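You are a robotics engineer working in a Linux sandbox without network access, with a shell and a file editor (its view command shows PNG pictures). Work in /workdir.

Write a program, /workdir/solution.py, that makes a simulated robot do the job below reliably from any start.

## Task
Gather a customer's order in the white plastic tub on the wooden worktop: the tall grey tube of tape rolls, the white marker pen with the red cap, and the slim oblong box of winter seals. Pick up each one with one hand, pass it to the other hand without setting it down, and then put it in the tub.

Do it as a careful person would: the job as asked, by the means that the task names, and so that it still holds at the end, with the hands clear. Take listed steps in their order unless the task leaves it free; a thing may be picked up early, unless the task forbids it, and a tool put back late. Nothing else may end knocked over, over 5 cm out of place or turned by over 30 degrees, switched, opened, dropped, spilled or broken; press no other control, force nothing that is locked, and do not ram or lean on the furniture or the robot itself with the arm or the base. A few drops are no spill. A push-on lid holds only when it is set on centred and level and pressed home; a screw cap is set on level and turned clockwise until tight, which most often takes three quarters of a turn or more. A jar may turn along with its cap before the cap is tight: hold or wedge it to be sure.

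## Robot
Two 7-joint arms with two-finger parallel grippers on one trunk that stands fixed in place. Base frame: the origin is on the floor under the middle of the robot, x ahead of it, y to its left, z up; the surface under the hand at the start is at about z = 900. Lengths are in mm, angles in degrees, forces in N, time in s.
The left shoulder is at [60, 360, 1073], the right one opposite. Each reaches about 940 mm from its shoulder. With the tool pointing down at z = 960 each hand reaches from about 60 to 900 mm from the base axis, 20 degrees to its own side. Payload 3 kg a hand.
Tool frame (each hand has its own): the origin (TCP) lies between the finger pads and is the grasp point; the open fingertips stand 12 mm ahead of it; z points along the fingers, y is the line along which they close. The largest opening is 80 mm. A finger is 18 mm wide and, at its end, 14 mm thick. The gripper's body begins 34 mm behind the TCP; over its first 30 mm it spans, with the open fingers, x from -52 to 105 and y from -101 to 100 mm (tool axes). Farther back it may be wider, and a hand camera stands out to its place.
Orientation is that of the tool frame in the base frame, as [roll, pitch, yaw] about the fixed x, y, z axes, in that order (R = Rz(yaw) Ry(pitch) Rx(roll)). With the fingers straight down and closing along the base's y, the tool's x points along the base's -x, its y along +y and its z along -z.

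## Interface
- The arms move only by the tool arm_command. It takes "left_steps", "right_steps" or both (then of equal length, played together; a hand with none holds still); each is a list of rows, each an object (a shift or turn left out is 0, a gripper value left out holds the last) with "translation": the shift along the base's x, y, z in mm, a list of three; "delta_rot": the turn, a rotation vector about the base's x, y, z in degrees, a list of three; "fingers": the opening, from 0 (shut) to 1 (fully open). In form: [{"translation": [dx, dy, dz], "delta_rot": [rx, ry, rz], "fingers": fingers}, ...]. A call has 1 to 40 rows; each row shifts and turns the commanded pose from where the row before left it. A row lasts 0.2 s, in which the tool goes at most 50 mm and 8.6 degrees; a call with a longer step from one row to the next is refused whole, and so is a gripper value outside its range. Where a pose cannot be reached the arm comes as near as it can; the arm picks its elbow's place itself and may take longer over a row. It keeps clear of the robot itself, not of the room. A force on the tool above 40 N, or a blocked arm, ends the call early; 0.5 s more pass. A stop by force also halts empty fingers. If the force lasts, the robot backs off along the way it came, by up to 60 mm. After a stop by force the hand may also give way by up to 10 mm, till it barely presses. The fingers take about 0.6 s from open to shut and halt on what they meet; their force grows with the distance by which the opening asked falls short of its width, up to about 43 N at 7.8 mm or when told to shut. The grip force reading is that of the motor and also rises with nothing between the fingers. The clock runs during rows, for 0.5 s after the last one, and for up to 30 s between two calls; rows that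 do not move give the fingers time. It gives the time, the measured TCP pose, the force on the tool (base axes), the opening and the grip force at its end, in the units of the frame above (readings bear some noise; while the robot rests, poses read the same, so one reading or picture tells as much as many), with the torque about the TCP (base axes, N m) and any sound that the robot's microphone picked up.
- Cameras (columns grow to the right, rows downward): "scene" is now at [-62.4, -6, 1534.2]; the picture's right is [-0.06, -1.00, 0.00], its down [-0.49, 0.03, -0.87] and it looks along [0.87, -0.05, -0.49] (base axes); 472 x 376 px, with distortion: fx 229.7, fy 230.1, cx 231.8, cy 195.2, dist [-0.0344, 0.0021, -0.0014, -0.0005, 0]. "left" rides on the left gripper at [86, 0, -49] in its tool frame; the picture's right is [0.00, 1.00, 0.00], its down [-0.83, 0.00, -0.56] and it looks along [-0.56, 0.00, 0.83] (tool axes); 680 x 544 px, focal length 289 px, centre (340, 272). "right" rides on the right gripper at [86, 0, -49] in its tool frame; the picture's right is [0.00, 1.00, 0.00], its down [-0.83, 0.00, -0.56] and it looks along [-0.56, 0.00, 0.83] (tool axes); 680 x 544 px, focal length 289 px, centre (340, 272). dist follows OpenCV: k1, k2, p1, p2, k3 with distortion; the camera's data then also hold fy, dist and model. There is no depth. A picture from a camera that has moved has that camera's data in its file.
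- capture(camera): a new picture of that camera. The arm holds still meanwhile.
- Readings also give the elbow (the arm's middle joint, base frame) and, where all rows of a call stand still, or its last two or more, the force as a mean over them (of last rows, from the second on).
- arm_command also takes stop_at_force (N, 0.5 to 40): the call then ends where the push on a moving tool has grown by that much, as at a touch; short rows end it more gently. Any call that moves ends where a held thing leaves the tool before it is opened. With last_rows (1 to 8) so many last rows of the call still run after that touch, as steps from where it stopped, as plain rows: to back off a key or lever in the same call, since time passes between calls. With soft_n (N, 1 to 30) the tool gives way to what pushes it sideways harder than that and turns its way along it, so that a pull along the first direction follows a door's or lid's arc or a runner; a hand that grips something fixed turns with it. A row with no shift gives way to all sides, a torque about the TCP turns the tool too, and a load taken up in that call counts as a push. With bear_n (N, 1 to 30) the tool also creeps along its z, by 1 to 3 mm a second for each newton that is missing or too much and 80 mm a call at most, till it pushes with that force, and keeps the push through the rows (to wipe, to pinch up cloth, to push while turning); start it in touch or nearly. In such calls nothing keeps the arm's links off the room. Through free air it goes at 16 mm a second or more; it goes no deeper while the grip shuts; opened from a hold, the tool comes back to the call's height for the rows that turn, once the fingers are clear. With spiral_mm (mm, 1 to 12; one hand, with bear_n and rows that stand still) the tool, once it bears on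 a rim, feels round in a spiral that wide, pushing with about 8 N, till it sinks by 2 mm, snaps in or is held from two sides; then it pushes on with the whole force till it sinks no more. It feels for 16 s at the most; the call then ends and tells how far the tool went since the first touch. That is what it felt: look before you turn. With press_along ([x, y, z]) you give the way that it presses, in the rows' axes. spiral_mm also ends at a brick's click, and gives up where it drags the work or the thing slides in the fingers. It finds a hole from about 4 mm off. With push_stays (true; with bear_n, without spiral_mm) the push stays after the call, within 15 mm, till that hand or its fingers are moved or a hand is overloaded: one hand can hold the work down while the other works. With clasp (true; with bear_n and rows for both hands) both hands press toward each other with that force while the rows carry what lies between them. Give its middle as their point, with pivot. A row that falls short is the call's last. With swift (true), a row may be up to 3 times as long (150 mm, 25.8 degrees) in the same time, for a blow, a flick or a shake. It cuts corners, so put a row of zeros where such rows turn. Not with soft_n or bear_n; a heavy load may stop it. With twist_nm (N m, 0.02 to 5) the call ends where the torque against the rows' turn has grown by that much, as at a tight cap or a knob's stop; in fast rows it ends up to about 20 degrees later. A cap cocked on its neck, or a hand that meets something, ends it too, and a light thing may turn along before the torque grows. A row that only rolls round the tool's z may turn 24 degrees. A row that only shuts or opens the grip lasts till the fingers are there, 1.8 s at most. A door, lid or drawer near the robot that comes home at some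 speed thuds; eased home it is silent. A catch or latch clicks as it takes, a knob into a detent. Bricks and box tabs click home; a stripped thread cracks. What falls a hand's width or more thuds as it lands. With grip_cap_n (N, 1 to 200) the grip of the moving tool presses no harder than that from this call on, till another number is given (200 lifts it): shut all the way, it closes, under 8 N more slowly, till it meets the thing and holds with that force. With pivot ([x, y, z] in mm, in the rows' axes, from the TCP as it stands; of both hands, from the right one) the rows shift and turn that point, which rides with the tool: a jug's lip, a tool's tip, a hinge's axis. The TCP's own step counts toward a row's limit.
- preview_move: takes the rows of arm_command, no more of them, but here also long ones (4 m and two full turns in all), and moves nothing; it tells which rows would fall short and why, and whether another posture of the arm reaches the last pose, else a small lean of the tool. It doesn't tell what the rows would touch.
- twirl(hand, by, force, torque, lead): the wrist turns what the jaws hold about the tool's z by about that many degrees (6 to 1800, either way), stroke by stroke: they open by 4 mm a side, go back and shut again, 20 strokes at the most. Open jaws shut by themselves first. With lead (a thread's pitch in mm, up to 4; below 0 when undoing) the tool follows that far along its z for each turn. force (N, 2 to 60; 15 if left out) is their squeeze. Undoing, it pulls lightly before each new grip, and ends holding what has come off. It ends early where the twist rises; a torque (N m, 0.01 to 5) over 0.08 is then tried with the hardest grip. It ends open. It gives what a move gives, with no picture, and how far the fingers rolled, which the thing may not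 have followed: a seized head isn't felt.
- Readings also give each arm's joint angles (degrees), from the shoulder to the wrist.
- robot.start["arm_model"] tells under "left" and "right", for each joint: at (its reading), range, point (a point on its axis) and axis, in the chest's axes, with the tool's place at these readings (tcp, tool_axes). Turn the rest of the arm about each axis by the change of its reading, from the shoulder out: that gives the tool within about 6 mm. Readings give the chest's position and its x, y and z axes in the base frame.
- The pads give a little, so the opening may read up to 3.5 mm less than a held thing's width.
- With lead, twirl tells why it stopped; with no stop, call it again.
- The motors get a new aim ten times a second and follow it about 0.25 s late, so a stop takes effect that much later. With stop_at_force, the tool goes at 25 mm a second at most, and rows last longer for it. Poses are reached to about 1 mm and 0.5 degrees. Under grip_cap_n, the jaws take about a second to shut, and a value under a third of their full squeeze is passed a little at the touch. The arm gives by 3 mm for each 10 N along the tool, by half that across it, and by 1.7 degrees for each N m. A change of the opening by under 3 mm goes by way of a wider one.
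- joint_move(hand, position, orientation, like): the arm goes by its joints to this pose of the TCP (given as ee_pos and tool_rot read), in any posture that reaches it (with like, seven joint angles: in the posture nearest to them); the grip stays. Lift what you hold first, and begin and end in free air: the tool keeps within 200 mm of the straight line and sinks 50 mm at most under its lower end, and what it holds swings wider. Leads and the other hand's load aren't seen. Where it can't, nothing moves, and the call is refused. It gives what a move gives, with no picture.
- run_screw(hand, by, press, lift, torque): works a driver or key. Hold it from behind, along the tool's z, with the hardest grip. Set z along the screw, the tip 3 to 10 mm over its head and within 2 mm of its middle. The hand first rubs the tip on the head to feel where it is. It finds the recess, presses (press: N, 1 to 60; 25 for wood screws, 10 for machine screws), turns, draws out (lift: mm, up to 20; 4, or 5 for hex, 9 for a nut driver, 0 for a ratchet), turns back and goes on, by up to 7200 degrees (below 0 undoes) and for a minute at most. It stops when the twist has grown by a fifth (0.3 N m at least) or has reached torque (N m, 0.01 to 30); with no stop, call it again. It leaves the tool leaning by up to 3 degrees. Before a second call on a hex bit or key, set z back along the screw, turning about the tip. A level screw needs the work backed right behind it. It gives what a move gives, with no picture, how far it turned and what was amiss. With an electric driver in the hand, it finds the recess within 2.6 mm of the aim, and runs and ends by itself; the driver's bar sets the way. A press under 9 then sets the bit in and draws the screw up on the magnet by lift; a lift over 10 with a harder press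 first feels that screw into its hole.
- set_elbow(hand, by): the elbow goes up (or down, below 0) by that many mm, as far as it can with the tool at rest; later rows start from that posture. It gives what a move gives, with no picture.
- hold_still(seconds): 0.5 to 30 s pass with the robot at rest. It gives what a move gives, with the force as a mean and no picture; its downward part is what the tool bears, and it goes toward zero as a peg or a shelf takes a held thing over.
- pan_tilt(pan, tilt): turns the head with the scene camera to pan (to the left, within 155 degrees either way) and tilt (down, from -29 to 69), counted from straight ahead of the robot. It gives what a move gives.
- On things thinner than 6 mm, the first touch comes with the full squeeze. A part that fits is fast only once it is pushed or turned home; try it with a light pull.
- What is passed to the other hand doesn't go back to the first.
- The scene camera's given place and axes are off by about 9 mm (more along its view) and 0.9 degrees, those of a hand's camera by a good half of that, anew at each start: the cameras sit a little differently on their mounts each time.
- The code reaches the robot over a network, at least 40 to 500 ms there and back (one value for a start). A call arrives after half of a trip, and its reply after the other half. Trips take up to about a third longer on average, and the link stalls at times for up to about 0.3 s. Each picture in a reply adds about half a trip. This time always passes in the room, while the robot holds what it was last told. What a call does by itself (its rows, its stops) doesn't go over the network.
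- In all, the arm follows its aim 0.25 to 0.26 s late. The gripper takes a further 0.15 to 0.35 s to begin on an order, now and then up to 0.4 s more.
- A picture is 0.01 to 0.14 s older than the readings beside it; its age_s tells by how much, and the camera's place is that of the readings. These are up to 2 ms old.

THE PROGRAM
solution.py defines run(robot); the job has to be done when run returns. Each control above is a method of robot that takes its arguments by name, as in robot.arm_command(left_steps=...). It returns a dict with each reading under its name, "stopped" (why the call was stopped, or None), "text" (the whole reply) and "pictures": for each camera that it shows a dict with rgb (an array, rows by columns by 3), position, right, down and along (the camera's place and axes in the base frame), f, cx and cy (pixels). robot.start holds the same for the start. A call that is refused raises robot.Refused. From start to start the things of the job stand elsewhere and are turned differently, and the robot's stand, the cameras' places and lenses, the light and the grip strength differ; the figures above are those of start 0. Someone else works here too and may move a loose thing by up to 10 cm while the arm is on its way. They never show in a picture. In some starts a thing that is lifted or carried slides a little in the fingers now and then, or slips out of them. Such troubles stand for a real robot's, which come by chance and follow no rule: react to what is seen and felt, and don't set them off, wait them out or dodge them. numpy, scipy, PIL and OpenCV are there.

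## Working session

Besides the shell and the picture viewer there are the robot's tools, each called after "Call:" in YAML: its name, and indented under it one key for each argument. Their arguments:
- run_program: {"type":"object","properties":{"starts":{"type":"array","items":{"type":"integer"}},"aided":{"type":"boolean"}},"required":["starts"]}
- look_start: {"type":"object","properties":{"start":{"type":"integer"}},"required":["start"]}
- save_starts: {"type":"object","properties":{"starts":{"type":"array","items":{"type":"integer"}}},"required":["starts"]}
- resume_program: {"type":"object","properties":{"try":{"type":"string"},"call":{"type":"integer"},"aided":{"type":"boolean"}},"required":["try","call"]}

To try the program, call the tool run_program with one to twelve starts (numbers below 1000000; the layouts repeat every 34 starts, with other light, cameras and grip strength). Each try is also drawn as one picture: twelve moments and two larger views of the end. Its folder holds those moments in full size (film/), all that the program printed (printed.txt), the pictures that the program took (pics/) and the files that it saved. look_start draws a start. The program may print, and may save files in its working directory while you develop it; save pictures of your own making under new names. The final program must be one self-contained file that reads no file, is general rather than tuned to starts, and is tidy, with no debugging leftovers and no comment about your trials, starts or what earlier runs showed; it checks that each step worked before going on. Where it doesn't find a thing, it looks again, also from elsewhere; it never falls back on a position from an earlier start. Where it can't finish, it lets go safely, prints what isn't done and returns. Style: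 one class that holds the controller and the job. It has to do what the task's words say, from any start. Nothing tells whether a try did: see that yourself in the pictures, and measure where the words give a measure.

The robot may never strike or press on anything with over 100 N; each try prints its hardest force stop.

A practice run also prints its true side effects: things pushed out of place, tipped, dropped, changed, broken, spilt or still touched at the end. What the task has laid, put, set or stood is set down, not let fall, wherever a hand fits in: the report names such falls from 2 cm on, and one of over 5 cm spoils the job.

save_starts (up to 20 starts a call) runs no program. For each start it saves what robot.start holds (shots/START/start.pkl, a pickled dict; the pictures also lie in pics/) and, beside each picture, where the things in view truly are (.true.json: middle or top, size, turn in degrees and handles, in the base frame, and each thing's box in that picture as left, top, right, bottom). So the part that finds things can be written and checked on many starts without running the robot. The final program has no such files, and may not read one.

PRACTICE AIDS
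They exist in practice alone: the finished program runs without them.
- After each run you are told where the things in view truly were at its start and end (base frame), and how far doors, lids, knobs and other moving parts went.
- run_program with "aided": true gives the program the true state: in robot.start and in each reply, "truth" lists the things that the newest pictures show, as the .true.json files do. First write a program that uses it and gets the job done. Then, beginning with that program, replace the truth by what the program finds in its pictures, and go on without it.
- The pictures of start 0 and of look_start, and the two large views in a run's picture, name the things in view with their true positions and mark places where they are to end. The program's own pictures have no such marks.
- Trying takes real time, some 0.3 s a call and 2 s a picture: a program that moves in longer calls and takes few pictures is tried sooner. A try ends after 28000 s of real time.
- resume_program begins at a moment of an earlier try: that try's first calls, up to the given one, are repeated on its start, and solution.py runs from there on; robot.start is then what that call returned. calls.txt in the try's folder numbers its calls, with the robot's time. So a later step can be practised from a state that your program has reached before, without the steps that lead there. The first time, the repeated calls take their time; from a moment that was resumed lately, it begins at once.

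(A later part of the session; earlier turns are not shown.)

```bash
cd /workdir; cat src/3_see.py
```

```text
class OrderPacker:
    """Controls the two arms and does the job. A step that goes wrong raises RuntimeError."""

    def __init__(self, robot):
        self.robot = robot
        self.rng = np.random.default_rng(0)
        self.tool, self.gap, self.joints, self.elbow, self.force = {}, {}, {}, {}, {}
        self.mount = {}  # each camera's offset from its given place
        self.wood = {}  # the worktop's colour in each camera
        self.worktop = None  # its least and greatest x and y
        self.places = {}  # poses of the tub and of the things that are at rest
        self.packed = set()  # what lies in the tub
        self.unconfirmed = set()  # what was let go in the tub but has not been seen there
        self.tub_was = None  # where the tub was last seen
        self.held = None  # name, hand and pose in that hand of what is carried
        self.givers = {}  # for each thing that has been passed, the hand that gave it
        self.blocked = []  # spots over the tub where the way down was not free
        self.read(robot.start)

    def read(self, reply):
        """Takes in the readings of a reply. Raises if the carried thing is gone."""
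        for hand in OTHER:
            pose = shift(*reply[f"{hand}_ee_pos"])
            pose[:3, :3] = Rotation.from_euler("xyz", reply[f"{hand}_tool_rot"], True).as_matrix()
            self.tool[hand] = pose
            self.gap[hand] = reply[f"{hand}_finger_gap"]
            self.joints[hand] = reply[f"{hand}_joint angles"]
            self.elbow[hand] = np.array(reply[f"{hand}_elbow"])
            self.force[hand] = np.array(reply[f"{hand}_ft_force"])
        if self.held and self.gap[self.held.hand] < 8:
            name, self.held = self.held.name, None
            raise RuntimeError(f"the {name} slipped out")

    def carries(self, hand):
        return self.held is not None and self.held.hand == hand

    def missing(self):
        """The things whose whereabouts are not known."""
        return [name for name in SHAPES if name not in self.places and not (self.held and self.held.name == name)]

    # ------------------------------------------------------------ seeing

    def calibrate(self, hand, picture):
        """Finds how a camera sits on its mount from where it sees the open finger pads."""
        edges = pad_edges(picture["rgb"])
        if edges is None:
            return
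        pads = transform(self.tool[hand], np.vstack([PAD_EDGES * (1, -1, 1), PAD_EDGES]))
        view = SimpleNamespace(f=picture["f"], cx=picture["cx"], cy=picture["cy"])

        def misfit(p):
            view.pose = camera_pose(picture) @ shift(*p[:3]) @ spin(p[3:])
            u, v, _ = project(view, pads)
            seen = np.array([v[0], v[1], u[2], v[3], v[4], u[5]])
            return np.r_[(seen - edges) / 0.7, p[:3] / (3.0, 3.0, 6.0), p[3:] / 0.3]

        fit = least_squares(misfit, np.zeros(6))
        if np.abs(fit.fun[:6]).max() < 3:
            self.mount[hand] = shift(*fit.x[:3]) @ spin(fit.x[3:])

    def colour_layers(self, hand, view, rgb):
        """Log brightness, yellowness and redness beyond the wood's, and how unlike wood each pixel is."""
        rgb = cv2.GaussianBlur(rgb.astype(np.float32), (0, 0), 0.6)
        red, green, blue = cv2.split(np.log(rgb + 6))
        red_clipped, green_clipped, _ = cv2.split(np.clip((rgb - 244) / 9, 0, 1))
        light = (red + green + blue) / 3 - 5
        hues = cv2.merge([(red + green) / 2 - blue + 0.08 * light, red - green])
        low, high = self.worktop or ((550, -400), (950, 400))
        u, v, _ = project(view, np.mgrid[low[0]:high[0]:6.0, low[1]:high[1]:6.0, TOP:TOP + 1].reshape(3, -1).T)
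        samples = sample(hues, u, v)[sample(view.free * (1 - red_clipped), u, v) > 0.5]
        if hand not in self.wood:
            self.wood[hand] = np.median(samples[samples[:, 0] >= np.percentile(samples[:, 0], 90) - 0.25], axis=0)
        samples = samples[np.abs(samples - self.wood[hand]).max(axis=1) < 0.15]
        yellow, red = cv2.split(hues - (np.median(samples, axis=0) if len(samples) > 200 else self.wood[hand]))
        not_white = np.clip((245 - rgb[..., 2]) / 30, 0, 1)
        lost = not_white * red_clipped * np.maximum(-red, 0)  # overexposed wood turns pale
        yellow, red = yellow + lost / 2 + 0.06 * not_white * green_clipped, red + lost
        return cv2.merge([light, yellow, red, np.clip(np.maximum(-yellow, red - 0.1), -0.03, 0.45)])

    def view_of(self, hand, picture):
        """Prepares a picture: its camera's true place, its colours and the parts that the robot covers."""
        if hand not in self.mount and self.gap[hand] > FULL_GAP - 1:
            self.calibrate(hand, picture)
        view = SimpleNamespace(pose=camera_pose(picture) @ self.mount.get(hand, np.eye(4)), f=picture["f"],
                               cx=picture["cx"], cy=picture["cy"], smoothed={}, robot=[])
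        view.free = np.ones(picture["rgb"].shape[:2], np.float32)
        for middle, solid in hand_parts(self.gap[hand])[:5]:
            paint(view.free, view, transform(self.tool[hand], middle + surface(solid, 12)), 0, 3)
        view.free[:4] = view.free[-4:] = view.free[:, :4] = view.free[:, -4:] = 0
        view.layers = self.colour_layers(hand, view, picture["rgb"])
        other = OTHER[hand]
        for middle, solid in hand_parts(self.gap[other]):
            view.robot.append(transform(self.tool[other], middle + corners_of(solid)))
        arm = posture(other, self.tool[other])
        ball = unit(surface(Solid((1, 1, 1), 0), 1))
        view.robot += [middle + radius * ball for middle, radius in zip(arm.balls, arm.radii)]
        return view

    def look(self, *hands):
        self.read(self.robot.hold_still(seconds=0.5))
        return [self.view_of(hand, self.robot.capture(camera=hand)["pictures"][hand]) for hand in hands]

    def visible(self, view, name, near=None):
        """Mask of where nothing known hides a thing that lies near a point, or anywhere."""
        eye = view.pose[:3, 3]
        covers = list(view.robot)
        covers += [transform(pose, corners_of(SHAPES[other])) for other, pose in self.places.items()
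                   if other != "tub" and (other != name or near is None and other in self.packed)]
        if self.held and self.held.name != name:
            covers.append(transform(self.carried(), corners_of(SHAPES[self.held.name])))
        if near is not None:
            covers = [points for points in covers
                      if np.linalg.norm(points.mean(axis=0) - eye) < np.linalg.norm(near - eye)]
        if name != "tub" and "tub" in self.places:
            tub, ring = self.places["tub"], outline(SHAPES["tub"])
            rings = [transform(tub, np.c_[ring * size, np.full(len(ring), z)])
                     for size, z in ((1.0, 2), (0.9, 2), (0.83, -108))]
            if near is None or (near[2] < RIM and beyond_wall(tub, near[None])[0] > 0
                                and np.linalg.norm(tub[:2, 3] - eye[:2]) < np.linalg.norm((near - eye)[:2])):
                covers.append(np.vstack(rings))
            elif near[2] < RIM:
                for k in range(len(ring)):
                    wall = np.vstack([points[[k - 1, k]] for points in rings])
                    outward = np.cross(wall[1] - wall[0], wall[0] - wall[4])
                    if outward @ (eye - wall[0]) > 0 > outward @ (near - wall[0]):
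                        covers.append(wall)
        mask = np.full_like(view.free, 0.5)
        for grown, value in ((8, 0.0), (-8, 1.0)):  # the worktop's own edge is no evidence
            low, high = self.worktop[0] - grown, self.worktop[1] + grown
            paint(mask, view, np.mgrid[low[0]:high[0]:30j, low[1]:high[1]:60j, TOP:TOP + 1].reshape(3, -1).T, value, 0)
        if name != "tub" and "tub" in self.places and near is not None \
                and beyond_wall(self.places["tub"], near[None])[0] < 0:
            mask[:] = 1.0
        for points in covers:
            paint(mask, view, points, 0, 2)
        return mask * view.free

    def match(self, name, poses, views, masks, blur):
        """The match of poses with all views, and the mean share of the silhouette that is seen."""
        score = seen = 0.0
        for view, mask in zip(views, masks):
            outline_score, share = outline_match(name, poses, view, mask, blur)
            score, seen = score + outline_score + marking_match(name, poses, view, mask, share), seen + share
        return score / len(views), seen / len(views)

    def fit(self, name, views, poses_of, spread, masks=None, count=300, stiffness=0.0):
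        """Fits a thing's pose to views; `poses_of` turns parameters near zero into poses."""
        spread = np.array(spread, float)
        if masks is None:
            near = poses_of(np.zeros((1, len(spread))))[0, :3, 3]
            masks = [self.visible(view, name, near) for view in views]
        best = np.zeros(len(spread))
        for blur, width in ((5.0, 1.0), (2.5, 0.35), (1.0, 0.12)):
            def cost(p):
                score, seen = self.match(name, poses_of(p), views, masks, blur)
                return -score - 0.25 * (1 - seen) + stiffness * np.sum((p / spread) ** 2, axis=1)

            guesses = best + self.rng.normal(size=(count, len(spread))) * spread * width
            guesses[0] = best
            best, _ = minimise(cost, guesses, self.rng, rounds=len(spread), count=100)
            count = 120
        pose = poses_of(best[None])
        score, seen = (value[0] for value in self.match(name, pose, views, masks, 1.5))
        return SimpleNamespace(pose=pose[0], quality=score / (seen + 0.03), seen=seen,
                               merit=score + 0.25 * (1 - seen))

    def fit_resting(self, name, pose, views, spread=6.0, masks=None):
        """Fits a thing's place and turn on the worktop, from near a pose."""
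        turns = not (name == "tube" and abs(pose[2, 2]) > 0.9)

        def poses_of(p):
            return moved(turned(pose, turn("z", p[:, 2] * turns)), p * (1, 1, 0))

        return self.fit(name, views, poses_of, (spread, spread, spread), masks)

    def search(self, name, views, around=None):
        """Looks for a thing all over the worktop in each way that it can rest, or around a pose."""
        masks = [self.visible(view, name) for view in views]
        (low, high), solid, rests = self.worktop, SHAPES[name], RESTS[name]
        step, from_wall = (10.0, 100.0) if name == "tub" else (5.0, 20.0)
        spots = np.mgrid[low[0]:high[0] - from_wall:step, low[1]:high[1]:step].reshape(2, -1).T
        if around is not None:
            spots = spots[np.linalg.norm(spots - around[:2, 3], axis=1) < 120]
            rests = [rest for rest in rests if abs(TOP + rest[2] - around[2, 3]) < 1]
        cross = 0.5 * solid.half[1] * np.array([[1, 0, 0], [-1, 0, 0], [0, 1, 0], [0, -1, 0]])
        core = surface(Solid(np.multiply(solid.half, 0.6), 0), 1e3)

        def filled(points):
            hits = seen = 0.0
            for view, mask in zip(views, masks):
                u, v, _ = project(view, points)
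                weight = sample(mask, u, v)
                hits, seen = hits + weight * (sample(smoothed(view, 1), u, v)[..., 3] > 0.12), seen + weight
            return hits.sum(axis=-1) / (seen.sum(axis=-1) + 0.3)

        fits = []
        for rest in rests:
            x, y = spots[filled(np.c_[spots, np.full(len(spots), TOP + rest[2])][:, None] + cross) > 0.6].T
            if len(x) == 0:
                continue
            yaws = [0.0] if name == "tube" and rest[1] == 0 else np.arange(0, 90 if name == "tub" else 180, 11.25)
            poses = resting(rest, x[:, None], y[:, None], yaws).reshape(-1, 4, 4)
            poses = poses[np.argsort(-filled(transform(poses, core)))[:4000]]
            score, _ = self.match(name, poses, views, masks, 5.0)
            for _ in range(2):
                pose = poses[score.argmax()]
                fits.append(self.fit_resting(name, pose, views, 4.0, masks))
                score[np.linalg.norm(poses[:, :3, 3] - pose[:3, 3], axis=1) < 40] = -1
        fits = [fit for fit in fits if fit.quality > RECOGNISED and fit.seen > (0.45 if around is None else 0.25)]
        for fit in fits:
            fit.likeness = fit.merit + overlap(name, fit.pose, views, masks)
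        return max(fits, key=lambda fit: fit.likeness, default=None)

    def identify(self, views):
        """Finds things on the worktop, the clearest first so that no other is taken for it.

        What counts as packed is looked for as well, in case it has got out.
        """
        names = [name for name in ORDER if name in self.missing() or name in self.packed]
        while names:
            fits = {name: self.search(name, views) for name in names}
            likeness = {name: fit.likeness - 0.25 * (name in self.packed) for name, fit in fits.items() if fit}
            name = max(likeness, key=likeness.get, default=None)
            if name is None or likeness[name] < IDENTIFIED:
                return
            self.places[name] = fits[name].pose
            self.packed.discard(name)
            names.remove(name)

    def measure_worktop(self, views):
        """Finds the rectangle of wood from views that show its near and far edge."""
        xs, ys = np.arange(300.0, 1300.0, 4.0), np.arange(-900.0, 900.0, 4.0)
        grid = np.stack(np.meshgrid(xs, ys, [TOP], indexing="ij"), axis=-1)[:, :, 0]
        wood = seen = 0.0
        for view in views:
            u, v, _ = project(view, grid)
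            weight = sample(view.free, u, v)
            wood, seen = wood + weight * (sample(smoothed(view, 2), u, v)[..., 3] < 0.12), seen + weight
        rows = np.nonzero(wood.sum(axis=1) > 0.4 * seen.sum(axis=1) + 1)[0]
        rows = max(np.split(rows, np.nonzero(np.diff(rows) > 15)[0] + 1), key=len)
        columns = np.nonzero(wood[rows].sum(axis=0) > 0.5 * seen[rows].sum(axis=0) + 10)[0]
        if min(len(rows), len(columns)) > 100:
            self.worktop = [np.array([xs[rows[end]], ys[columns[end]]]) for end in (0, -1)]

    def search_tub(self, name, views, expected=None):
        """Looks for a thing that stands, leans or lies in the tub, first where it is expected."""
        tub, solid = self.places["tub"], SHAPES[name]
        masks = [self.visible(view, name, np.r_[tub[:2, 3], FLOOR + 20]) for view in views]

        def fit_near(pose):
            def poses_of(p):
                poses = moved(turned(pose, spin(p[:, 2:])), np.c_[p[:, :2], np.zeros(len(p))])
                return lowered(poses, solid, FLOOR)

            return self.fit(name, views, poses_of, (5, 5, 4, 4, 4), masks, stiffness=0.001)

        fits = [] if expected is None else [fit_near(expected)]
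        if not fits or fits[0].quality < IN_TUB:
            x, y, heading, lean, roll = self.rng.uniform((-80, -80, -180, -10, 0), (80, 80, 180, 115, 180), (60000, 5)).T
            lean = lean.clip(0, 90)
            poses = lowered(shift(tub[0, 3] + x, tub[1, 3] + y) @ turn("z", heading) @ turn("y", lean)
                            @ turn("z", 90 * np.round(roll / 90)), solid, FLOOR)
            points = transform(poses, surface(solid, 65.0))
            room = np.where(points[..., 2] < RIM, -beyond_wall(tub, points), 99.0).min(axis=1)
            poses = poses[(room > -4) & ((room < 8) | (lean % 90 == 0))][:8000]
            score, _ = self.match(name, poses, views, masks, 4.0)
            fits += [fit_near(pose) for pose in poses[np.argsort(-score)[:4]]]
        return max((fit for fit in fits if fit.quality > IN_TUB and fit.seen > 0.25),
                   key=lambda fit: fit.quality * min(fit.seen, 0.6), default=None)

    def note_place(self, name, pose):
        """Notes where a thing rests. What is in the tub has gone along if the tub was moved."""
        if name == "tub":
            if self.tub_was is not None:
                pose = pose @ turn("z", 90 * np.round(rotvec_between(pose, self.tub_was)[2] / 90))
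                if not close(self.tub_was, pose, 15.0, 8.0):
                    for each in self.packed:
                        self.places[each] = pose @ inverse(self.tub_was) @ self.places[each]
            self.tub_was = pose
        self.places[name] = pose

    def recheck(self, views):
        """Measures anew what rests on the worktop in good view, and forgets what is gone."""
        for name, pose in list(self.places.items()):
            steep = [view for view in views if unit(view.pose[:3, 3] - pose[:3, 3])[2] > 0.42]
            if name in self.packed or not steep:
                continue
            masks = [self.visible(view, name, pose[:3, 3]) for view in steep]
            if self.match(name, pose[None], steep, masks, 1.5)[1][0] * len(steep) < 0.45:
                continue
            here, elsewhere = self.fit_resting(name, pose, steep, 5.0, masks), self.search(name, steep, pose)
            fit = elsewhere if elsewhere and elsewhere.merit > here.merit + 0.06 else here
            if fit.quality > RECOGNISED:
                self.note_place(name, fit.pose)
            else:
                del self.places[name]

    def measure_hold(self, views):
        """Measures how the carried thing sits in the jaws, where it can have slid and turned."""
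        held = self.held

        def poses_of(p):
            x, y, z, roll, pitch, yaw = p.T
            return (self.tool[held.hand] @ shift(x, y, z) @ turn("y", pitch) @ turn("x", roll)
                    @ turn("z", yaw) @ held.pose)

        fit = self.fit(held.name, views, poses_of, (4, 1, 4, 0.7, 4, 0.7), stiffness=0.006)
        slid = self.fit(held.name, views, poses_of, (18, 1, 18, 0.7, 20, 0.7), count=3000, stiffness=0.006)
        if slid.merit > fit.merit + (0.025 if len(views) > 1 else 0.1):
            fit = slid
        if fit.quality > 0.25:
            held.pose = inverse(self.tool[held.hand]) @ fit.pose
        return fit.quality > 0.25
```

```bash
cd /workdir; cat src/4_plan.py
```

```text
    # ------------------------------------------------------------ planning

    def carried(self):
        return self.tool[self.held.hand] @ self.held.pose

    def room(self, points, ignore=None):
        """Distance from points to the wall, the tub and the things at rest."""
        result = self.worktop[1][0] - points[..., 0]
        low = points[..., 2] < RIM + 160
        near, nearest = points[low], result[low]
        for name, pose in self.places.items():
            if name == "tub":
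                nearest = np.minimum(nearest, tub_distance(pose, near))
            elif name != ignore:
                nearest = np.minimum(nearest, distance(SHAPES[name], transform(inverse(pose), near)))
        result[low] = nearest
        return result

    def arm_room(self, hand, tools, gap, ignore=None, leeway=1.0):
        """Least clearance of a hand and its arm, and the arm's posture.

        The fingers may come down to the worktop, and their clearance counts `leeway` times.
        """
        arm, local = posture(hand, tools), hand_points(gap)
        points, fingers = transform(tools, local), local[:, 2] > -33.0
        room = self.room(points, ignore)
        room = np.where(fingers, leeway * room, np.minimum(room, points[..., 2] - TOP))
        links = np.minimum(self.room(arm.balls, ignore), arm.balls[..., 2] - TOP) - arm.radii
        return np.minimum(room.min(axis=-1), links.min(axis=-1)), arm

    def apart(self, hand, tools, gap, others, other_gap):
        """Least distance between the hands, and that between the links of the arms."""
        between = inverse(others) @ tools
        hands = hand_distance(hand_parts(other_gap), transform(between, hand_points(gap))).min(axis=-1)
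        arm, other = posture(hand, tools), posture(OTHER[hand], others)
        spans = np.linalg.norm(arm.balls[..., None, :] - other.balls[..., None, :, :], axis=-1)
        links = (spans - arm.radii[:, None] - other.radii).min(axis=(-1, -2))
        for balls, pose in ((arm.balls, others), (other.balls, tools)):
            to_hand = hand_distance(hand_parts(FULL_GAP), transform(inverse(pose), balls)) - arm.radii
            links = np.minimum(links, to_hand.min(axis=-1))
        return hands, links

    def bad_landing(self, points, avoid_tub=True):
        """Cost of the places where a thing would land if it slipped out at these points."""
        cost = ramp(points[..., 0] - self.worktop[0][0], 190, 60) + (points[..., 2] - TOP) / 120
        if avoid_tub and "tub" in self.places:
            from_tub = np.linalg.norm(points[..., :2] - self.places["tub"][:2, 3], axis=-1)
            cost = cost + 2 * np.minimum(ramp(from_tub, 230, 150), 2)
        return cost

    def plan_grasp(self, name, hand):
        """Chooses how a hand takes a thing off the worktop, near one end of it.

        Where the arm cannot reach otherwise, the hand comes askew and the jaws turn the thing.
        """
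        thing, solid = self.places[name], SHAPES[name]
        points = surface(solid, 9.0)
        top = transform(thing, points)[:, 2].max()
        upright = abs(thing[2, 2]) > 0.7
        across = thing[:3, 1] if upright else unit(np.cross(thing[:3, 2], UP))
        width = np.ptp(transform(thing, points) @ across)
        gap = min(width + 40, FULL_GAP)
        on_edge = name == "box" and width < 30
        base = shift(*thing[:3, 3]) @ turn("z", np.degrees(np.arctan2(across[0], -across[1])))
        any_side = upright and name == "tube"
        reach = 0.0 if upright else 30.0 if name == "tube" else solid.half[2] - 26
        tips = hand_points(gap)[hand_points(gap)[:, 2] > 0]

        def grasps(p):
            heading, along, depth, pitch, roll, skew = p.T
            heading = heading if any_side else 180 * np.round(heading / 180)
            square = base @ turn("z", heading) @ turn("x", 180) @ shift(along * reach)
            tools = square @ turn("z", skew) @ turn("y", pitch) @ turn("x", roll)
            lowest = (transform(tools, tips)[..., 2] - tools[:, 2, 3:]).min(axis=1)
            square[:, 2, 3] = tools[:, 2, 3] = np.maximum(top - depth, TOP + 1.8 - lowest)
            return tools, inverse(square @ turn("y", pitch)) @ thing

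        def ease(p):
            _, along, depth, pitch, roll, skew = p.T
            tools, _ = grasps(p)
            arm = posture(hand, tools)
            askew = np.hypot(roll, skew)
            overlap = top - tools[:, 2, 3] - 12 * tools[:, 2, 2]
            lean = 0.0 if upright else -12 * np.sign(along)
            cost = (arm.strain + arm.roll_strain + 0.3 * ramp(np.abs(arm.roll), 0, 150)
                    + ramp(np.abs(pitch - lean), 0, 30) + 10 * ramp(np.abs(pitch), 55, 60)
                    + 2 * ramp(askew, 0, 30 if on_edge else 12) + 10 * ramp(askew, 42, 46)
                    + 2 * ramp(overlap, min(top - TOP - 3, 32), min(top - TOP - 6.5, 20))
                    + ramp(depth, 22, 24))
            if not upright:
                cost += 2 * ramp(np.abs(along), 0.95, 0.5) + 2 * ramp(np.abs(along), 1.0, 1.3)
            if name == "box" and not on_edge:
                cost += 10 * (along < 0)  # the camera would stand in the other hand's way
            return cost

        def cost(p):
            tools, _ = grasps(p)
            way = tools[:, None] @ shift(z=np.array([0.0, -25.0, -HOVER]))
            room, arm = self.arm_room(hand, way, gap, ignore=name)
            local = transform(inverse(way[:, :2]) @ thing, points)
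            parts = hand_parts(gap)
            jaws = hand_distance(parts[:4], local).min(axis=(1, 2))
            palm = hand_distance(parts[4:], local[:, 0]).min(axis=1)
            return (ease(p) + arm.strain[:, 2] + arm.roll_strain[:, 2] + tight(room.min(axis=1), 22, 6)
                    + tight(jaws, min((gap - width) / 2 - 2, 10), 3) + tight(palm, 8, 3))

        guesses = self.rng.uniform((-180, -1.2, 10, -55, -42, -30), (180, 1.2, 22, 55, 42, 30), (9000, 6))
        guesses[::2, 4:] *= self.rng.uniform(0, 0.4, (4500, 1))
        best, least = minimise(cost, promising(ease, guesses, 700), self.rng, rounds=6, count=120)
        tools, holds = grasps(best[None])
        return SimpleNamespace(name=name, hand=hand, tool=tools[0], hold=holds[0], gap=gap, width=width, cost=least)

    def put_cost(self, name, hand, things, holds, easing):
        """Cost of setting a thing down in the tub at these poses, and the tool's ways down to them.

        On the way down the thing leans towards the hand by up to `easing` more, to spare the reach.
        """
        solid = SHAPES[name]
        foot = things @ shift(z=solid.half[2])
        axis = unit(np.cross(foot[:, :3, 3] - SHOULDER[hand], UP))
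        way = np.stack([lowered(turned(foot, spin(axis * (easing * share)[:, None])) @ shift(z=-solid.half[2]),
                                solid, FLOOR + share * (RIM + 22 - FLOOR)) for share in (1.0, 0.7, 0.35, 0.0)], axis=1)
        load = self.room(transform(way[:, 1:], surface(solid, 12.0 if name == "pen" else 18.0)), name).min(axis=-1)
        way = way @ inverse(holds)[:, None]
        tools, width = way[:, -1], 2 * solid.half[1]
        leeway = 2.5 if name == "pen" else 1.8
        closed, arm = self.arm_room(hand, way[:, 1:], width, name, leeway)
        away = moved(tools, 25 * unit(UP - tools[:, :3, 2]))
        opened, _ = self.arm_room(hand, np.stack([tools, away], axis=1), width + RELEASE, name, leeway)
        hover = posture(hand, way[:, 0])
        return (tight(np.minimum(closed.min(axis=1), opened.min(axis=1)), 16, 5)
                + tight(load[:, :2].min(axis=1), 11, 4) + tight(load[:, 2], 7 if name == "pen" else 11, 3)
                + hover.strain + hover.roll_strain + arm.strain[:, 0] / 2), way

    def plan_put(self, name, hand, hold=None, like=None):
        """Chooses where a thing is set down in the tub and, unless given, how the hand holds it.

        Tube and box are stood on end, the tube far off; the pen is leant into a corner.
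        With `like`, an earlier plan is adjusted where that will do.
        """
        solid, tub = SHAPES[name], self.places["tub"]
        outward = unit((tub[:3, 3] - SHOULDER[hand]) * (1, 1, 0))
        bearing = np.degrees(np.arctan2(outward[1], outward[0]))
        corners, sparse = corners_of(solid), surface(solid, 45.0)
        diagonals = DIAGONALS[:, :2] @ tub[:2, :2].T

        def puts(p):
            x, y, lean_x, lean_y, heading, angle, depth, _ = p.T
            offset = -16 * np.sin(np.radians(angle)) * (name == "box")
            holds = turn("y", angle) @ shift(-offset, 0, solid.half[2] - depth)
            if hold is not None:
                holds = np.broadcast_to(hold, holds.shape)
            things = (shift(tub[0, 3] + x, tub[1, 3] + y) @ spin(np.c_[-lean_y, lean_x, 0 * x])
                      @ turn("z", bearing + heading) @ turn("y", 180) @ shift(z=-solid.half[2]))
            return lowered(things, solid, FLOOR), holds

        def ease(p):
            foot, lean, (angle, depth, easing) = p[:, :2], p[:, 2:4], p.T[5:]
            things, holds = puts(p)
            tools, tilt = things @ inverse(holds), np.linalg.norm(lean, axis=1)
            arm = posture(hand, tools)
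            cost = arm.strain + arm.roll_strain + 0.3 * ramp(np.abs(arm.roll), 0, 150) + ramp(np.abs(easing), 0, 25)
            cost += tight(-beyond_wall(tub, (things @ shift(z=solid.half[2]))[:, :3, 3]), 14, 8) + ramp(tilt, 40, 43)
            if name == "tube":
                cost += 2 * ramp(tilt, 0, 8) + 10 * ramp(tilt, 11, 13) + 2.5 - foot @ outward[:2] / 25
            elif name == "pen":
                amiss = (ramp(np.linalg.norm(foot[:, None] - PEN_FOOT * diagonals, axis=-1), 2, 7)
                         + ramp(np.linalg.norm(lean[:, None] - PEN_LEAN * diagonals, axis=-1), 1, 3.5)).min(axis=1)
                cost += 10 * amiss / (amiss + 10)
            else:
                edgewise, flatwise = np.degrees(np.arcsin(np.abs(things[:, 2, :2]))).T
                cost += ramp(edgewise, 2, 16) + ramp(flatwise, 0, 4)
            for spot in self.blocked:
                cost += 3 * ramp(np.linalg.norm(tools[:, :2, 3] - spot, axis=1), 50, 15)
            if hold is None:
                cost += ramp(angle, 0, 45) + ramp(angle, 0, -25) + 10 * ramp(np.abs(angle), 58, 62)
                cost += ramp(depth, 18, 10) + ramp(depth, 18, 20) + 10 * ramp(depth, 7, 5)
            return cost

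        def rough(p):
            things, holds = puts(p)
            load = self.room(transform(things, sparse), name).min(axis=1)
            body = self.room(transform(things @ inverse(holds), hand_points(20.0)[::5]), name).min(axis=1)
            return ease(p) + tight(load, 8, -2) + tight(body, 16, 2)

        def cost(p):
            things, holds = puts(p)
            palm = hand_distance(hand_parts(FULL_GAP)[4:], transform(holds, corners)).min(axis=1)
            return ease(p) + tight(palm, 9, 4) * (hold is None) + self.put_cost(name, hand, things, holds, p[:, 7])[0]

        def plan(guesses, cost):
            best, least = minimise(cost, guesses, self.rng, rounds=9, count=100)
            things, holds = puts(best[None])
            _, way = self.put_cost(name, hand, things, holds, best[None, 7])
            return SimpleNamespace(thing=things[0], hold=holds[0], way=way[0], choice=best, cost=least)

        if like is not None:
            spread = np.array([6.0, 6, 3, 3, 5, 1, 1, 3])
            adjusted = plan(like.choice + self.rng.normal(size=(100, 8)) * spread,
                            lambda p: cost(p) + 0.05 * np.sum(((p - like.choice) / spread) ** 2, axis=1))
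            if adjusted.cost < min(like.cost + 4, INFEASIBLE):
                return adjusted
        count = 24000
        guesses = self.rng.uniform((-90, -90, -6, -6, -180, -50, 8, 0), (90, 90, 6, 6, 180, 58, 19, 25), (count, 8))
        guesses[::2, 4] *= 0.3
        if name != "tube":
            along = np.radians(bearing + guesses[:, 4:5] - (0, 90))
            guesses[:, 2:4] = 0.3 * guesses[:, 2:4] + np.cos(along) * 35 * self.rng.uniform(-1, 1, (count, 1)) ** 3
        if name == "pen":
            corner = diagonals[self.rng.integers(4, size=count // 2)]
            guesses[:count // 2, :4] = np.c_[PEN_FOOT * corner, PEN_LEAN * corner] + self.rng.normal(size=(count // 2, 4)) * (3, 3, 1.5, 1.5)
        things, holds = puts(guesses)
        strain = np.maximum(posture(hand, things @ inverse(holds)).strain, 10) + self.rng.uniform(size=count)
        return plan(promising(rough, guesses[np.argsort(strain)[:count // 2]], 500), cost)

    def plan_packing(self, name):
        """Chooses a grasp for one hand and a put for the other, leaving room for the things to come.

        A thing that has been passed before is never passed the other way.
        """
        tub, trial = self.places["tub"], copy(self)

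        def effort(grasp):
            return grasp.cost + (SIDE[grasp.hand] * (grasp.tool - tub)[1, 3] < 0)

        trial.places, grasps = dict(self.places), []
        for each in sorted(ORDER, key=lambda each: each != name):
            if each in self.places and each not in self.packed:
                options = [trial.plan_grasp(each, hand) for hand in OTHER if self.givers.get(each, hand) == hand]
                grasps.append([grasp for grasp in options if effort(grasp) < min(map(effort, options)) + 12])
                del trial.places[each]
        choices, best = sorted(product(*grasps), key=lambda choice: sum(map(effort, choice))), None
        for attempt, choice in enumerate(islice(cycle(choices), 3 * len(choices))):
            trial.places, puts = dict(self.places), []
            for grasp in choice:
                puts.append(trial.plan_put(grasp.name, OTHER[grasp.hand]))
                trial.places[grasp.name] = settled(grasp.name, puts[-1].thing, tub)
            total = sum(map(effort, choice)) + puts[0].cost + sum(min(put.cost, 40) for put in puts[1:])
            if best is None or total < best.total:
                best = SimpleNamespace(total=total, grasp=choice[0], puts=puts)
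            if max(put.cost for put in best.puts) < 5 + 0.6 * attempt:
                break
        return best.grasp, best.puts[0]

    def plan_pass(self, hold, gap):
        """Chooses where the hands meet, and how the taker comes at the free end to get `hold`."""
        name, giver = self.held.name, self.held.hand
        taker, solid = OTHER[giver], SHAPES[name]
        if self.held.pose[:3, 3] @ self.held.pose[:3, 2] > 0:
            self.held.pose = self.held.pose @ turn("y", 180)  # the free end is the one at -z
        release = min(self.gap[giver] + RELEASE, FULL_GAP)
        rolls = np.arange(0.0, 361.0, 180.0 if name == "box" else 10.0)
        grips = turn("z", rolls) @ inverse(hold)
        between = self.held.pose @ grips
        way = np.stack([between, between @ shift(z=-25.0), shift(z=25.0) @ between], axis=1)
        crowding = tight(hand_distance(hand_parts(release), transform(way, hand_points(gap))).min(axis=(1, 2)), 30, 8)
        points = surface(solid, 26.0)
        towards = -90.0 * SIDE[taker]

        def meetings(p):
            x, y, z, heading, pitch, roll, relative = p.T
            things = shift(x, y, z) @ turn("z", towards + heading) @ turn("y", 90 + pitch) @ turn("z", roll)
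            k = np.round(relative % 360 / rolls[1]).astype(int)
            return things, things @ inverse(self.held.pose), things @ grips[k], k

        def ease(p):
            things, givers, takers, k = meetings(p)
            cost = crowding[k] + 1.5 * self.bad_landing(things[:, :3, 3])
            for hand, tools, weight in ((giver, givers, 2.0), (taker, takers, 0.8)):
                arm = posture(hand, tools)
                sight = unit(things[:, :3, 3] - transform(tools, CAMERA_AT[None])[:, 0])
                cost += arm.strain + arm.roll_strain + 0.3 * ramp(np.abs(arm.roll), 0, 150)
                cost += weight * np.minimum(ramp(sight[:, 2], -0.75, -0.3), 2)
                ground = things[:, 0, 3] + sight[:, 0] * (things[:, 2, 3] - TOP) / np.maximum(-sight[:, 2], 0.3)
                cost += weight * np.minimum(ramp(ground - self.worktop[0][0], 120, 20), 2)
            return cost + np.linalg.norm(rotvec_between(self.tool[giver], givers), axis=1) / 200

        def cost(p):
            things, givers, takers, _ = meetings(p)
            load = transform(things, points)
            least = np.minimum(self.room(load), load[..., 2] - TOP).min(axis=1)
            total = ease(p)
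            for hand, tools, opening in ((giver, givers, release), (taker, takers, gap)):
                room, arm = self.arm_room(hand, tools[:, None] @ shift(z=np.array([0.0, -HOVER])), opening)
                least = np.minimum(least, room.min(axis=1))
                total += (arm.strain + arm.roll_strain)[:, 1] / 2
            links = self.apart(taker, takers, gap, givers, release)[1]
            below = np.c_[things[:, :2, 3], np.full(len(p), TOP + 10)]
            return total + tight(least, 45, 15) + tight(links, 50, 15) + ramp(self.room(below), 100, 40).clip(0, 2)

        near = self.worktop[0][0]
        guesses = self.rng.uniform((near + 60, -330, TOP + 80, -70, -55, -180, 0),
                                   (near + 300, 330, TOP + 300, 70, 55, 180, 360), (20000, 7))
        best, least = minimise(cost, promising(ease, guesses, 300), self.rng, rounds=8, count=100)
        _, givers, takers, k = meetings(best[None])
        return SimpleNamespace(giver=givers[0], taker=takers[0], grip=grips[k[0]], cost=least)

    def plan_aside(self):
        """Chooses a tool pose that rests the carried thing on free worktop that both hands reach."""
        hand, hold, solid = self.held.hand, self.held.pose, SHAPES[self.held.name]
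        down = turn("y", 180)
        axis = (down @ hold)[:3, 2]
        level = turned(down, spin(swing(axis, np.sign(axis[2]) * UP if abs(axis[2]) > 0.6 else unit(axis * (1, 1, 0)))))
        (near, right), (_, left) = self.worktop
        x, y, heading = self.rng.uniform((near + 90, right + 150, -180), (near + 350, left - 150, 180), (1500, 3)).T
        things = lowered(shift(x, y) @ turn("z", heading) @ level @ hold, solid, TOP)
        tools = things @ inverse(hold)
        room, arm = self.arm_room(hand, tools, FULL_GAP)
        around = self.room(transform(things, corners_of(solid))).min(axis=1)
        return tools[np.argmin(arm.strain + arm.roll_strain + posture(OTHER[hand], tools).strain + tight(room, 30, 8)
                               + ramp(around, 140, 50) + self.bad_landing(things[:, :3, 3]))]

    def plan_view(self, hand, side):
        """Chooses a tool pose whose camera looks steeply into the tub from one side."""
        middle = np.r_[self.places["tub"][:2, 3], FLOOR]
        x, y, z, heading, pitch = self.rng.uniform((-260, 0, 200, -90, -40), (60, 160, 360, 90, 20), (3000, 5)).T
        tools = shift(*(middle + np.c_[x, side * y, z]).T) @ turn("z", heading) @ turn("y", 180 + pitch)
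        sight = unit(middle - transform(tools, CAMERA_AT[None])[:, 0])
        room, arm = self.arm_room(hand, tools, FULL_GAP)
        aim = dot(sight, tools[:, :3, :3] @ CAMERA_ALONG)[:, 0]
        return tools[np.argmin(arm.strain + arm.roll_strain + tight(room, 60, 25) + ramp(aim, 0.97, 0.9)
                               + ramp(sight[:, 2], -0.97, -0.85) + ramp(side * sight[:, 1], -0.25, -0.1))]

    def plan_path(self, hand, goal, gap):
        """A clear way to a pose: away from the start, across while turning, and in to the goal."""
        start, other = self.tool[hand], OTHER[hand]
        first = posture(hand, start).roll
        first += 360 * np.round((self.joints[hand][6] - first) / 360)
        last = posture(hand, goal).roll
        tilt = swing(start[:3, 2], goal[:3, 2])
        load = np.empty((0, 3))
        if self.carries(hand):
            load = transform(self.held.pose, surface(SHAPES[self.held.name], 18.0))

        def paths(p, ends, middle):
            vias = []
            for pose, (rise, draw, back) in ((start, np.abs(p.T[:3])), (goal, np.abs(p.T[3:]))):
                inward = unit((SHOULDER[hand] - pose[:3, 3]) * (1, 1, 0))
                vias.append(pose[:3, 3] + np.outer(rise, UP) + np.outer(draw, inward) - np.outer(back, pose[:3, 2]))
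            few, many = np.arange(1, ends + 1) / ends, np.arange(1, middle + 1) / middle
            legs = ((start[:3, 3], vias[0], np.r_[0, few]), (vias[0], vias[1], many), (vias[1], goal[:3, 3], few))
            points = np.concatenate([np.reshape(a, (-1, 1, 3)) + (b - a)[:, None] * t[:, None] for a, b, t in legs], 1)
            share = np.r_[np.zeros(ends + 1), many, np.ones(ends)]
            tools = moved(spin(np.outer(share, tilt)) @ moved(start, -start[:3, 3]), points)
            roll = np.unwrap(posture(hand, tools).roll, period=360)
            roll += first - roll[:, :1]
            extra = first + share * (last - first) - roll
            extra -= extra[:, :1]
            return tools @ turn("z", -SIDE[hand] * extra)

        def rooms(tools):
            room, arm = self.arm_room(hand, tools, gap)
            points = transform(tools, np.vstack([hand_points(gap)[:40], load]))
            room = np.minimum(room, np.minimum(self.room(points), points[..., 2] - TOP).min(axis=-1))
            room = np.minimum(room, np.minimum(*self.apart(hand, tools, gap, self.tool[other], self.gap[other])))
            if len(load):
                local = transform(inverse(self.tool[other]) @ tools, load)
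                room = np.minimum(room, hand_distance(hand_parts(self.gap[other]), local).min(axis=-1))
            elif self.held:
                local = transform(inverse(self.carried()) @ tools, hand_points(gap))
                room = np.minimum(room, distance(SHAPES[self.held.name], local).min(axis=-1))
            return room, arm.strain

        def cost(p):
            tools = paths(p, 2, 12)
            room, strain = rooms(tools)
            wanted = np.minimum(room[:, [0, -1]].min(axis=1), 30.0)
            total = np.linalg.norm(np.diff(tools[..., :3, 3], axis=1), axis=-1).sum(axis=1) / 250
            total += 3 * ramp(room, 45, 15).clip(0, 3).mean(axis=1) + 3 * ramp(room.min(axis=1) - wanted, -2, -10)
            total += np.maximum(strain.max(axis=1) - strain[:, [0, -1]].max(axis=1), 0)
            if len(load):
                total += self.bad_landing((tools @ self.held.pose)[..., :3, 3], not self.held.passed).mean(axis=1)
            return total

        guesses = self.rng.uniform(0, 1, (50, 6)) ** 3 * (220, 160, 120, 220, 160, 120)
        guesses[0] = 0
        best, _ = minimise(cost, guesses, self.rng, rounds=2, count=25)
        tools = paths(best[None], 3, 24)
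        room, _ = rooms(tools)
        if room.min() < min(room[0, 0] - 3, room[0, -1] - 3, 8):
            raise RuntimeError(f"no clear way for the {hand} hand")
        return list(tools[0, 1:])
```

```bash
cd /workdir; cat src/5_move.py src/6_job.py
```

```text
    # ------------------------------------------------------------ moving

    def rows(self, hand, poses, step, angle=7.5):
        """Rows of arm_command that take a hand along poses."""
        rows, now = [], self.tool[hand]
        for pose, following in zip(poses, list(poses[1:]) + [None]):
            if following is not None and close(now, following, step, angle):
                continue
            offset, rotvec = (pose - now)[:3, 3], rotvec_between(now, pose)
            count = int(max(np.linalg.norm(offset) / step, np.linalg.norm(rotvec) / angle)) + 1
            rows += count * [{"translation": (offset / count).tolist(), "delta_rot": (rotvec / count).tolist()}]
            now = pose
        return rows

    def command(self, hand, rows, **options):
        """Runs rows; tells whether they ran to their end."""
        reply = self.robot.arm_command(**{f"{hand}_steps": rows}, **options)
        stopped = reply["stopped"]
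        if stopped and self.held and "left the tool" in stopped:
            reply = self.robot.hold_still(seconds=0.5)
        self.read(reply)
        return not stopped

    def follow(self, hand, poses, step=40.0, gap=None, **options):
        """Moves along poses; tells whether nothing stopped the hand."""
        rows = self.rows(hand, poses, step)
        if gap is not None:
            rows[0] = {**rows[0], "fingers": gap / FULL_GAP}
        return all(self.command(hand, rows[k:k + 40], **options) for k in range(0, len(rows), 40))

    def feel(self, hand, poses, step=5.0):
        """Moves slowly along poses, and stops at a touch."""
        return self.follow(hand, poses, step, stop_at_force=4.0)

    def set_gap(self, hand, gap):
        self.command(hand, [{"fingers": min(gap / FULL_GAP, 1.0)}])

    def reachable(self, hand, poses):
        rows = self.rows(hand, poses, 150.0, 16.0)
        return "fall short" not in self.robot.preview_move(**{f"{hand}_steps": rows[:40]})["text"]

    def travel(self, hand, goal, gap=None):
        """Goes to a pose through free air; empty jaws open to `gap` on the way."""
        gap, step = (None, 32.0) if self.carries(hand) else (gap, 48.0)
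        for _ in range(3):
            if close(self.tool[hand], goal, 4.0, 2.0):
                break
            path = self.plan_path(hand, goal, max(gap or 0.0, self.gap[hand]))
            if self.reachable(hand, path):
                self.follow(hand, path, step, gap)
            self.raise_elbow(hand)
        if not close(self.tool[hand], goal, 8.0, 4.0):
            raise RuntimeError(f"the {hand} hand cannot get where it should")
        if gap is not None and abs(gap - self.gap[hand]) > 3:
            self.set_gap(hand, gap)

    def raise_elbow(self, hand):
        """Brings an elbow that has swung aside back to the top, where the plans expect it."""
        astray = posture(hand, self.tool[hand]).balls[0] - self.elbow[hand]
        if np.linalg.norm(astray) > 70 and astray[2] > 8:
            self.read(self.robot.set_elbow(hand=hand, by=float(astray[2])))

    def unwind(self, hand):
        """High up in free air, undoes a twist of the upper arm against the shoulder."""
        third, fourth = self.joints[hand][2:4]
        if abs(third) > 45 and not self.carries(hand):
            pose = self.tool[hand]
            self.read(self.robot.joint_move(
                hand=hand, position=pose[:3, 3].tolist(),
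                orientation=Rotation.from_matrix(pose[:3, :3]).as_euler("xyz", True).tolist(),
                like=[0.0, 5.0, 0.0, fourth, 0.0, 90.0, float(posture(hand, pose).roll)]))

    def touch_down(self, hand, goal):
        """Lowers the carried thing the last bit to a goal until it bears on what is under it."""
        self.feel(hand, [moved(goal, -16 * UP)], 2.0)
        for _ in range(4):
            self.command(hand, [{"translation": [0, 0, -0.7]}] + 3 * [{"translation": [0, 0, 0]}])
            if self.force[hand][2] > 1.5:
                break

    def let_go(self, hand):
        """Opens the jaws and draws them off the thing."""
        self.held = None
        self.set_gap(hand, self.gap[hand] + RELEASE)
        clear = moved(self.tool[hand], 40 * unit(UP - self.tool[hand][:3, 2]))
        self.follow(hand, [clear], 8.0)
        self.follow(hand, [moved(clear, 50 * unit(UP - 0.5 * clear[:3, 2]))], 25.0)

    def set_down(self):
        """Lowers the carried thing straight onto what is under it, and lets go."""
        hand = self.held.hand
        goal = lowered(self.carried(), SHAPES[self.held.name], TOP) @ inverse(self.held.pose)
        if goal[2, 3] + 10 > self.tool[hand][2, 3] or self.feel(hand, [moved(goal, 10 * UP)]):
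            self.touch_down(hand, goal)
        self.let_go(hand)

    def side_pose(self, hand, x, y, z, heading=0.0):
        """A pose with the fingers down, given for the left hand and mirrored for the right."""
        return shift(x, SIDE[hand] * y, z) @ turn("z", SIDE[hand] * heading) @ turn("y", 180)

    def park(self, hand):
        self.travel(hand, self.side_pose(hand, 610, 520, TOP + 350), FULL_GAP)
        self.unwind(hand)

    def spread_hands(self, *spot):
        """Takes each hand to its own side, first the one that reaches farther across."""
        for hand in sorted(OTHER, key=lambda hand: SIDE[hand] * self.tool[hand][1, 3]):
            self.travel(hand, self.side_pose(hand, *spot), FULL_GAP)

    def watch_tub(self, hand, way):
        """Puts the free hand where it sees into the tub and is clear of the other's way."""
        x, y = self.places["tub"][0, 3], SIDE[hand] * self.places["tub"][1, 3]
        for aside, ahead in product((270, 330, 390, 450), np.minimum(x - 60, (660, 600, 540))):
            pose = self.side_pose(hand, ahead, y + aside, TOP + 350, np.degrees(np.arctan2(-aside, x - ahead)))
            room = np.min(self.apart(OTHER[hand], way, FULL_GAP, pose, FULL_GAP))
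            if room > 50 and posture(hand, pose).strain < 0.7:
                self.travel(hand, pose, FULL_GAP)
                return

    # ------------------------------------------------------------ the job

    def find_worktop(self):
        self.measure_worktop([self.view_of(hand, self.robot.start["pictures"][hand]) for hand in OTHER])
        for _ in range(2):
            if self.worktop is None:
                self.wood = {}
                for hand in OTHER:
                    self.follow(hand, [moved(self.tool[hand], (30, 0, 50))])
                self.measure_worktop(self.look(*OTHER))
        if self.worktop is None:
            raise RuntimeError("the worktop is not seen")

    def survey(self, first=0):
        """Looks over the worktop from one viewpoint after another until everything is found."""
        viewpoints = VIEWPOINTS[first:] + VIEWPOINTS[:first]
        self.spread_hands(*viewpoints[0])
        self.places = {name: pose for name, pose in self.places.items() if name == "tub" or name in self.packed}
        for spot in viewpoints:
            self.spread_hands(*spot)
            views = self.look(*OTHER)
            self.recheck(views)
            tub = None if "tub" in self.places else self.search("tub", views)
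            if tub:
                self.note_place("tub", tub.pose)
            self.identify(views)
            if not self.missing():
                return
        if "tub" not in self.places:
            raise RuntimeError("the tub is not seen")
        if not self.held:
            self.look_into_tub(self.missing())

    def look_into_tub(self, names):
        """Looks for things in the tub from close above it."""
        hand, views = "left" if self.places["tub"][1, 3] > 0 else "right", []
        self.park(OTHER[hand])
        for side in (-1, 1):
            self.travel(hand, self.plan_view(hand, side), FULL_GAP)
            views += self.look(hand)
        for name in names:
            self.confirm(name, views)

    def confirm(self, name, views):
        """Counts a thing as packed if the views show it in the tub."""
        fit = self.search_tub(name, views, self.places.get(name))
        if fit:
            self.places[name] = fit.pose
            self.packed.add(name)
            self.unconfirmed.discard(name)

    def pick(self, name):
        """Lifts a thing, with a plan for the tub or, where there is none, to bring it within reach."""
        grasp, put = self.plan_packing(name)
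        if max(grasp.cost, put.cost) > INFEASIBLE:
            grasp, put = min((self.plan_grasp(name, hand) for hand in OTHER), key=lambda grasp: grasp.cost), None
            if grasp.cost > INFEASIBLE:
                raise RuntimeError(f"the {name} cannot be taken from where it is")
        hand = grasp.hand
        self.park(OTHER[hand])
        for _ in range(3):
            self.travel(hand, grasp.tool @ shift(z=-HOVER), grasp.gap)
            before = dict(self.places)
            self.recheck(self.look(hand))
            if self.places.keys() != before.keys():
                raise RuntimeError("something has been moved")
            if all(close(before[each], self.places[each], 8.0 if each == name else 20.0, 10.0) for each in before):
                break
            grasp = self.plan_grasp(name, hand)
            if grasp.cost > INFEASIBLE:
                raise RuntimeError(f"the {name} has been moved out of reach")
        else:
            raise RuntimeError(f"the {name} does not stay where it is")
        tool = self.places[name] @ inverse(before[name]) @ grasp.tool
        self.follow(hand, [tool @ shift(z=-55.0)], 20.0)
        self.feel(hand, [tool])
        if not close(self.tool[hand], tool, 5.0, 3.0):
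            self.follow(hand, [tool @ shift(z=-HOVER)], 20.0)
            raise RuntimeError(f"the way to the {name} is not free")
        if not close(self.tool[hand], tool, 0.8, 1.0):
            self.follow(hand, [tool])
        self.set_gap(hand, 0.0)
        if abs(self.gap[hand] - grasp.width) > 7:
            self.set_gap(hand, grasp.gap)
            self.follow(hand, [tool @ shift(z=-HOVER)], 20.0)
            raise RuntimeError(f"the {name} is not in the jaws")
        del self.places[name]
        self.held = SimpleNamespace(name=name, hand=hand, pose=grasp.hold, passed=False, put=put)
        self.follow(hand, [moved(self.tool[hand], 35 * unit(2 * UP - tool[:3, 2]))], 12.0)
        self.measure_hold(self.look(hand))
        if distance(SHAPES[name], (inverse(self.held.pose) @ shift(z=4.0))[:3, 3]) > 0:
            self.set_down()
            raise RuntimeError(f"the {name} has slid to the fingertips")

    def hand_over(self):
        held = self.held
        giver, taker = held.hand, OTHER[held.hand]
        width = 2 * SHAPES[held.name].half[1]
        gap = min(width + 34, FULL_GAP)
        meeting = self.plan_pass(held.put.hold, gap)
        if meeting.cost > INFEASIBLE:
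            raise RuntimeError(f"the hands have no room to pass the {held.name}")
        self.travel(giver, meeting.giver)
        self.travel(taker, meeting.taker @ shift(z=-HOVER), gap)
        try:
            for _ in range(4):
                if not self.measure_hold(self.look(*OTHER)):
                    raise RuntimeError(f"the {held.name} is not made out in the jaws")
                goal = self.carried() @ meeting.grip
                if close(self.tool[taker], goal, 4.0, 5.0):
                    break
                if self.apart(taker, goal, gap, self.tool[giver], self.gap[giver] + RELEASE)[0] < 4 \
                        or not close(meeting.taker, goal, 30.0, 15.0):
                    raise RuntimeError(f"the {held.name} has shifted in the jaws")
                behind = (inverse(goal) @ self.tool[taker])[2, 3]
                if behind < -45:
                    self.follow(taker, [goal @ shift(z=-45.0)], 15.0)
                if not self.feel(taker, [goal]):
                    raise RuntimeError(f"the way to the {held.name} is not free")
            self.set_gap(taker, 0.0)
            if abs(self.gap[taker] - width) > 7:
                self.set_gap(taker, gap)
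                raise RuntimeError(f"the {taker} hand has missed the {held.name}")
        except RuntimeError:
            self.follow(taker, [self.tool[taker] @ shift(z=-40.0)], 15.0)
            raise
        held.pose = inverse(self.tool[taker]) @ self.carried()
        held.hand, held.passed = taker, True
        self.givers[held.name] = giver
        self.set_gap(giver, self.gap[giver] + RELEASE)
        self.follow(giver, [self.tool[giver] @ shift(z=-HOVER)], 18.0)

    def put(self):
        held = self.held
        name, hand = held.name, held.hand
        self.park(OTHER[hand])
        for attempt in range(4):
            if "tub" not in self.places:
                self.survey()
                self.park(OTHER[hand])
            plan = held.put = self.plan_put(name, hand, held.pose, held.put)
            if plan.cost > INFEASIBLE:
                raise RuntimeError(f"the {name} does not go into the tub as it is held")
            if attempt and close(self.tool[hand], plan.way[0], 25.0, 12.0):
                break
            self.travel(hand, plan.way[0])
            self.watch_tub(OTHER[hand], plan.way)
            views = self.look(*OTHER)
            self.measure_hold(views)
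            self.recheck(views)
        else:
            raise RuntimeError(f"the {name} does not come to rest over the tub")
        self.travel(hand, plan.way[0])
        final = plan.way[-1]
        self.feel(hand, list(plan.way[1:-1]) + [moved(final, 10 * UP)])
        if self.tool[hand][2, 3] - final[2, 3] > 25:
            self.blocked.append(final[:2, 3])
            self.follow(hand, [pose for pose in plan.way[::-1] if pose[2, 3] > self.tool[hand][2, 3] - 5], 12.0)
            raise RuntimeError(f"the way into the tub is not free for the {name}")
        self.touch_down(hand, final)
        self.places[name], self.blocked = settled(name, self.carried(), self.places["tub"]), []
        self.packed.add(name)
        self.unconfirmed.add(name)
        self.let_go(hand)
        self.confirm(name, self.look(*OTHER))

    def set_aside(self):
        """Sets the carried thing down on a free part of the worktop, or else where it is."""
        hand = self.held.hand
        try:
            self.park(OTHER[hand])
            self.travel(hand, moved(self.plan_aside(), 50 * UP))
        finally:
            if self.held:
                self.set_down()

    def pack(self, name):
        """Takes one thing through its steps, and tries again or starts over where one goes wrong."""
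        stuck = 0
        for attempt in range(8):
            try:
                if self.held and (stuck > 2 or self.held.name != name):
                    self.set_aside()
                if not self.held:
                    if attempt or self.missing():
                        self.survey(attempt // 2)
                    if name not in self.places or name in self.packed:
                        return
                    self.pick(name)
                if self.held.put is None:
                    self.set_aside()
                    continue
                if not self.held.passed:
                    self.hand_over()
                self.put()
                return
            except (RuntimeError, self.robot.Refused) as trouble:
                print(f"Setback with the {name}: {trouble}.")
                stuck = stuck + 1 if self.held else 0

    def check_result(self):
        """Empties the hands, looks that nothing is left outside the tub, and leaves them high above it."""
        if self.held:
            self.set_aside()
        if self.packed & self.unconfirmed and "tub" in self.places:
            self.look_into_tub(self.packed & self.unconfirmed)
        self.survey()

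    def report(self):
        for name in ORDER:
            if name not in self.packed:
                print(f"Not done: the {name} is not in the tub.")
            elif name not in self.givers:
                print(f"Not done: the {name} got into the tub without being passed.")
            elif name in self.unconfirmed:
                print(f"Not confirmed: the {name} was passed and set down in the tub, but is not made out there.")
            else:
                print(f"Done: the {name} was passed and is in the tub.")

    def do_job(self):
        for _ in range(3):
            try:
                if self.worktop is None:
                    self.find_worktop()
                for name in ORDER:
                    if name not in self.packed:
                        self.pack(name)
                self.check_result()
                if len(self.packed) == len(ORDER):
                    break
            except (RuntimeError, self.robot.Refused) as trouble:
                print(f"Setback: {trouble}.")
        self.report()


def run(robot):
    OrderPacker(robot).do_job()
```

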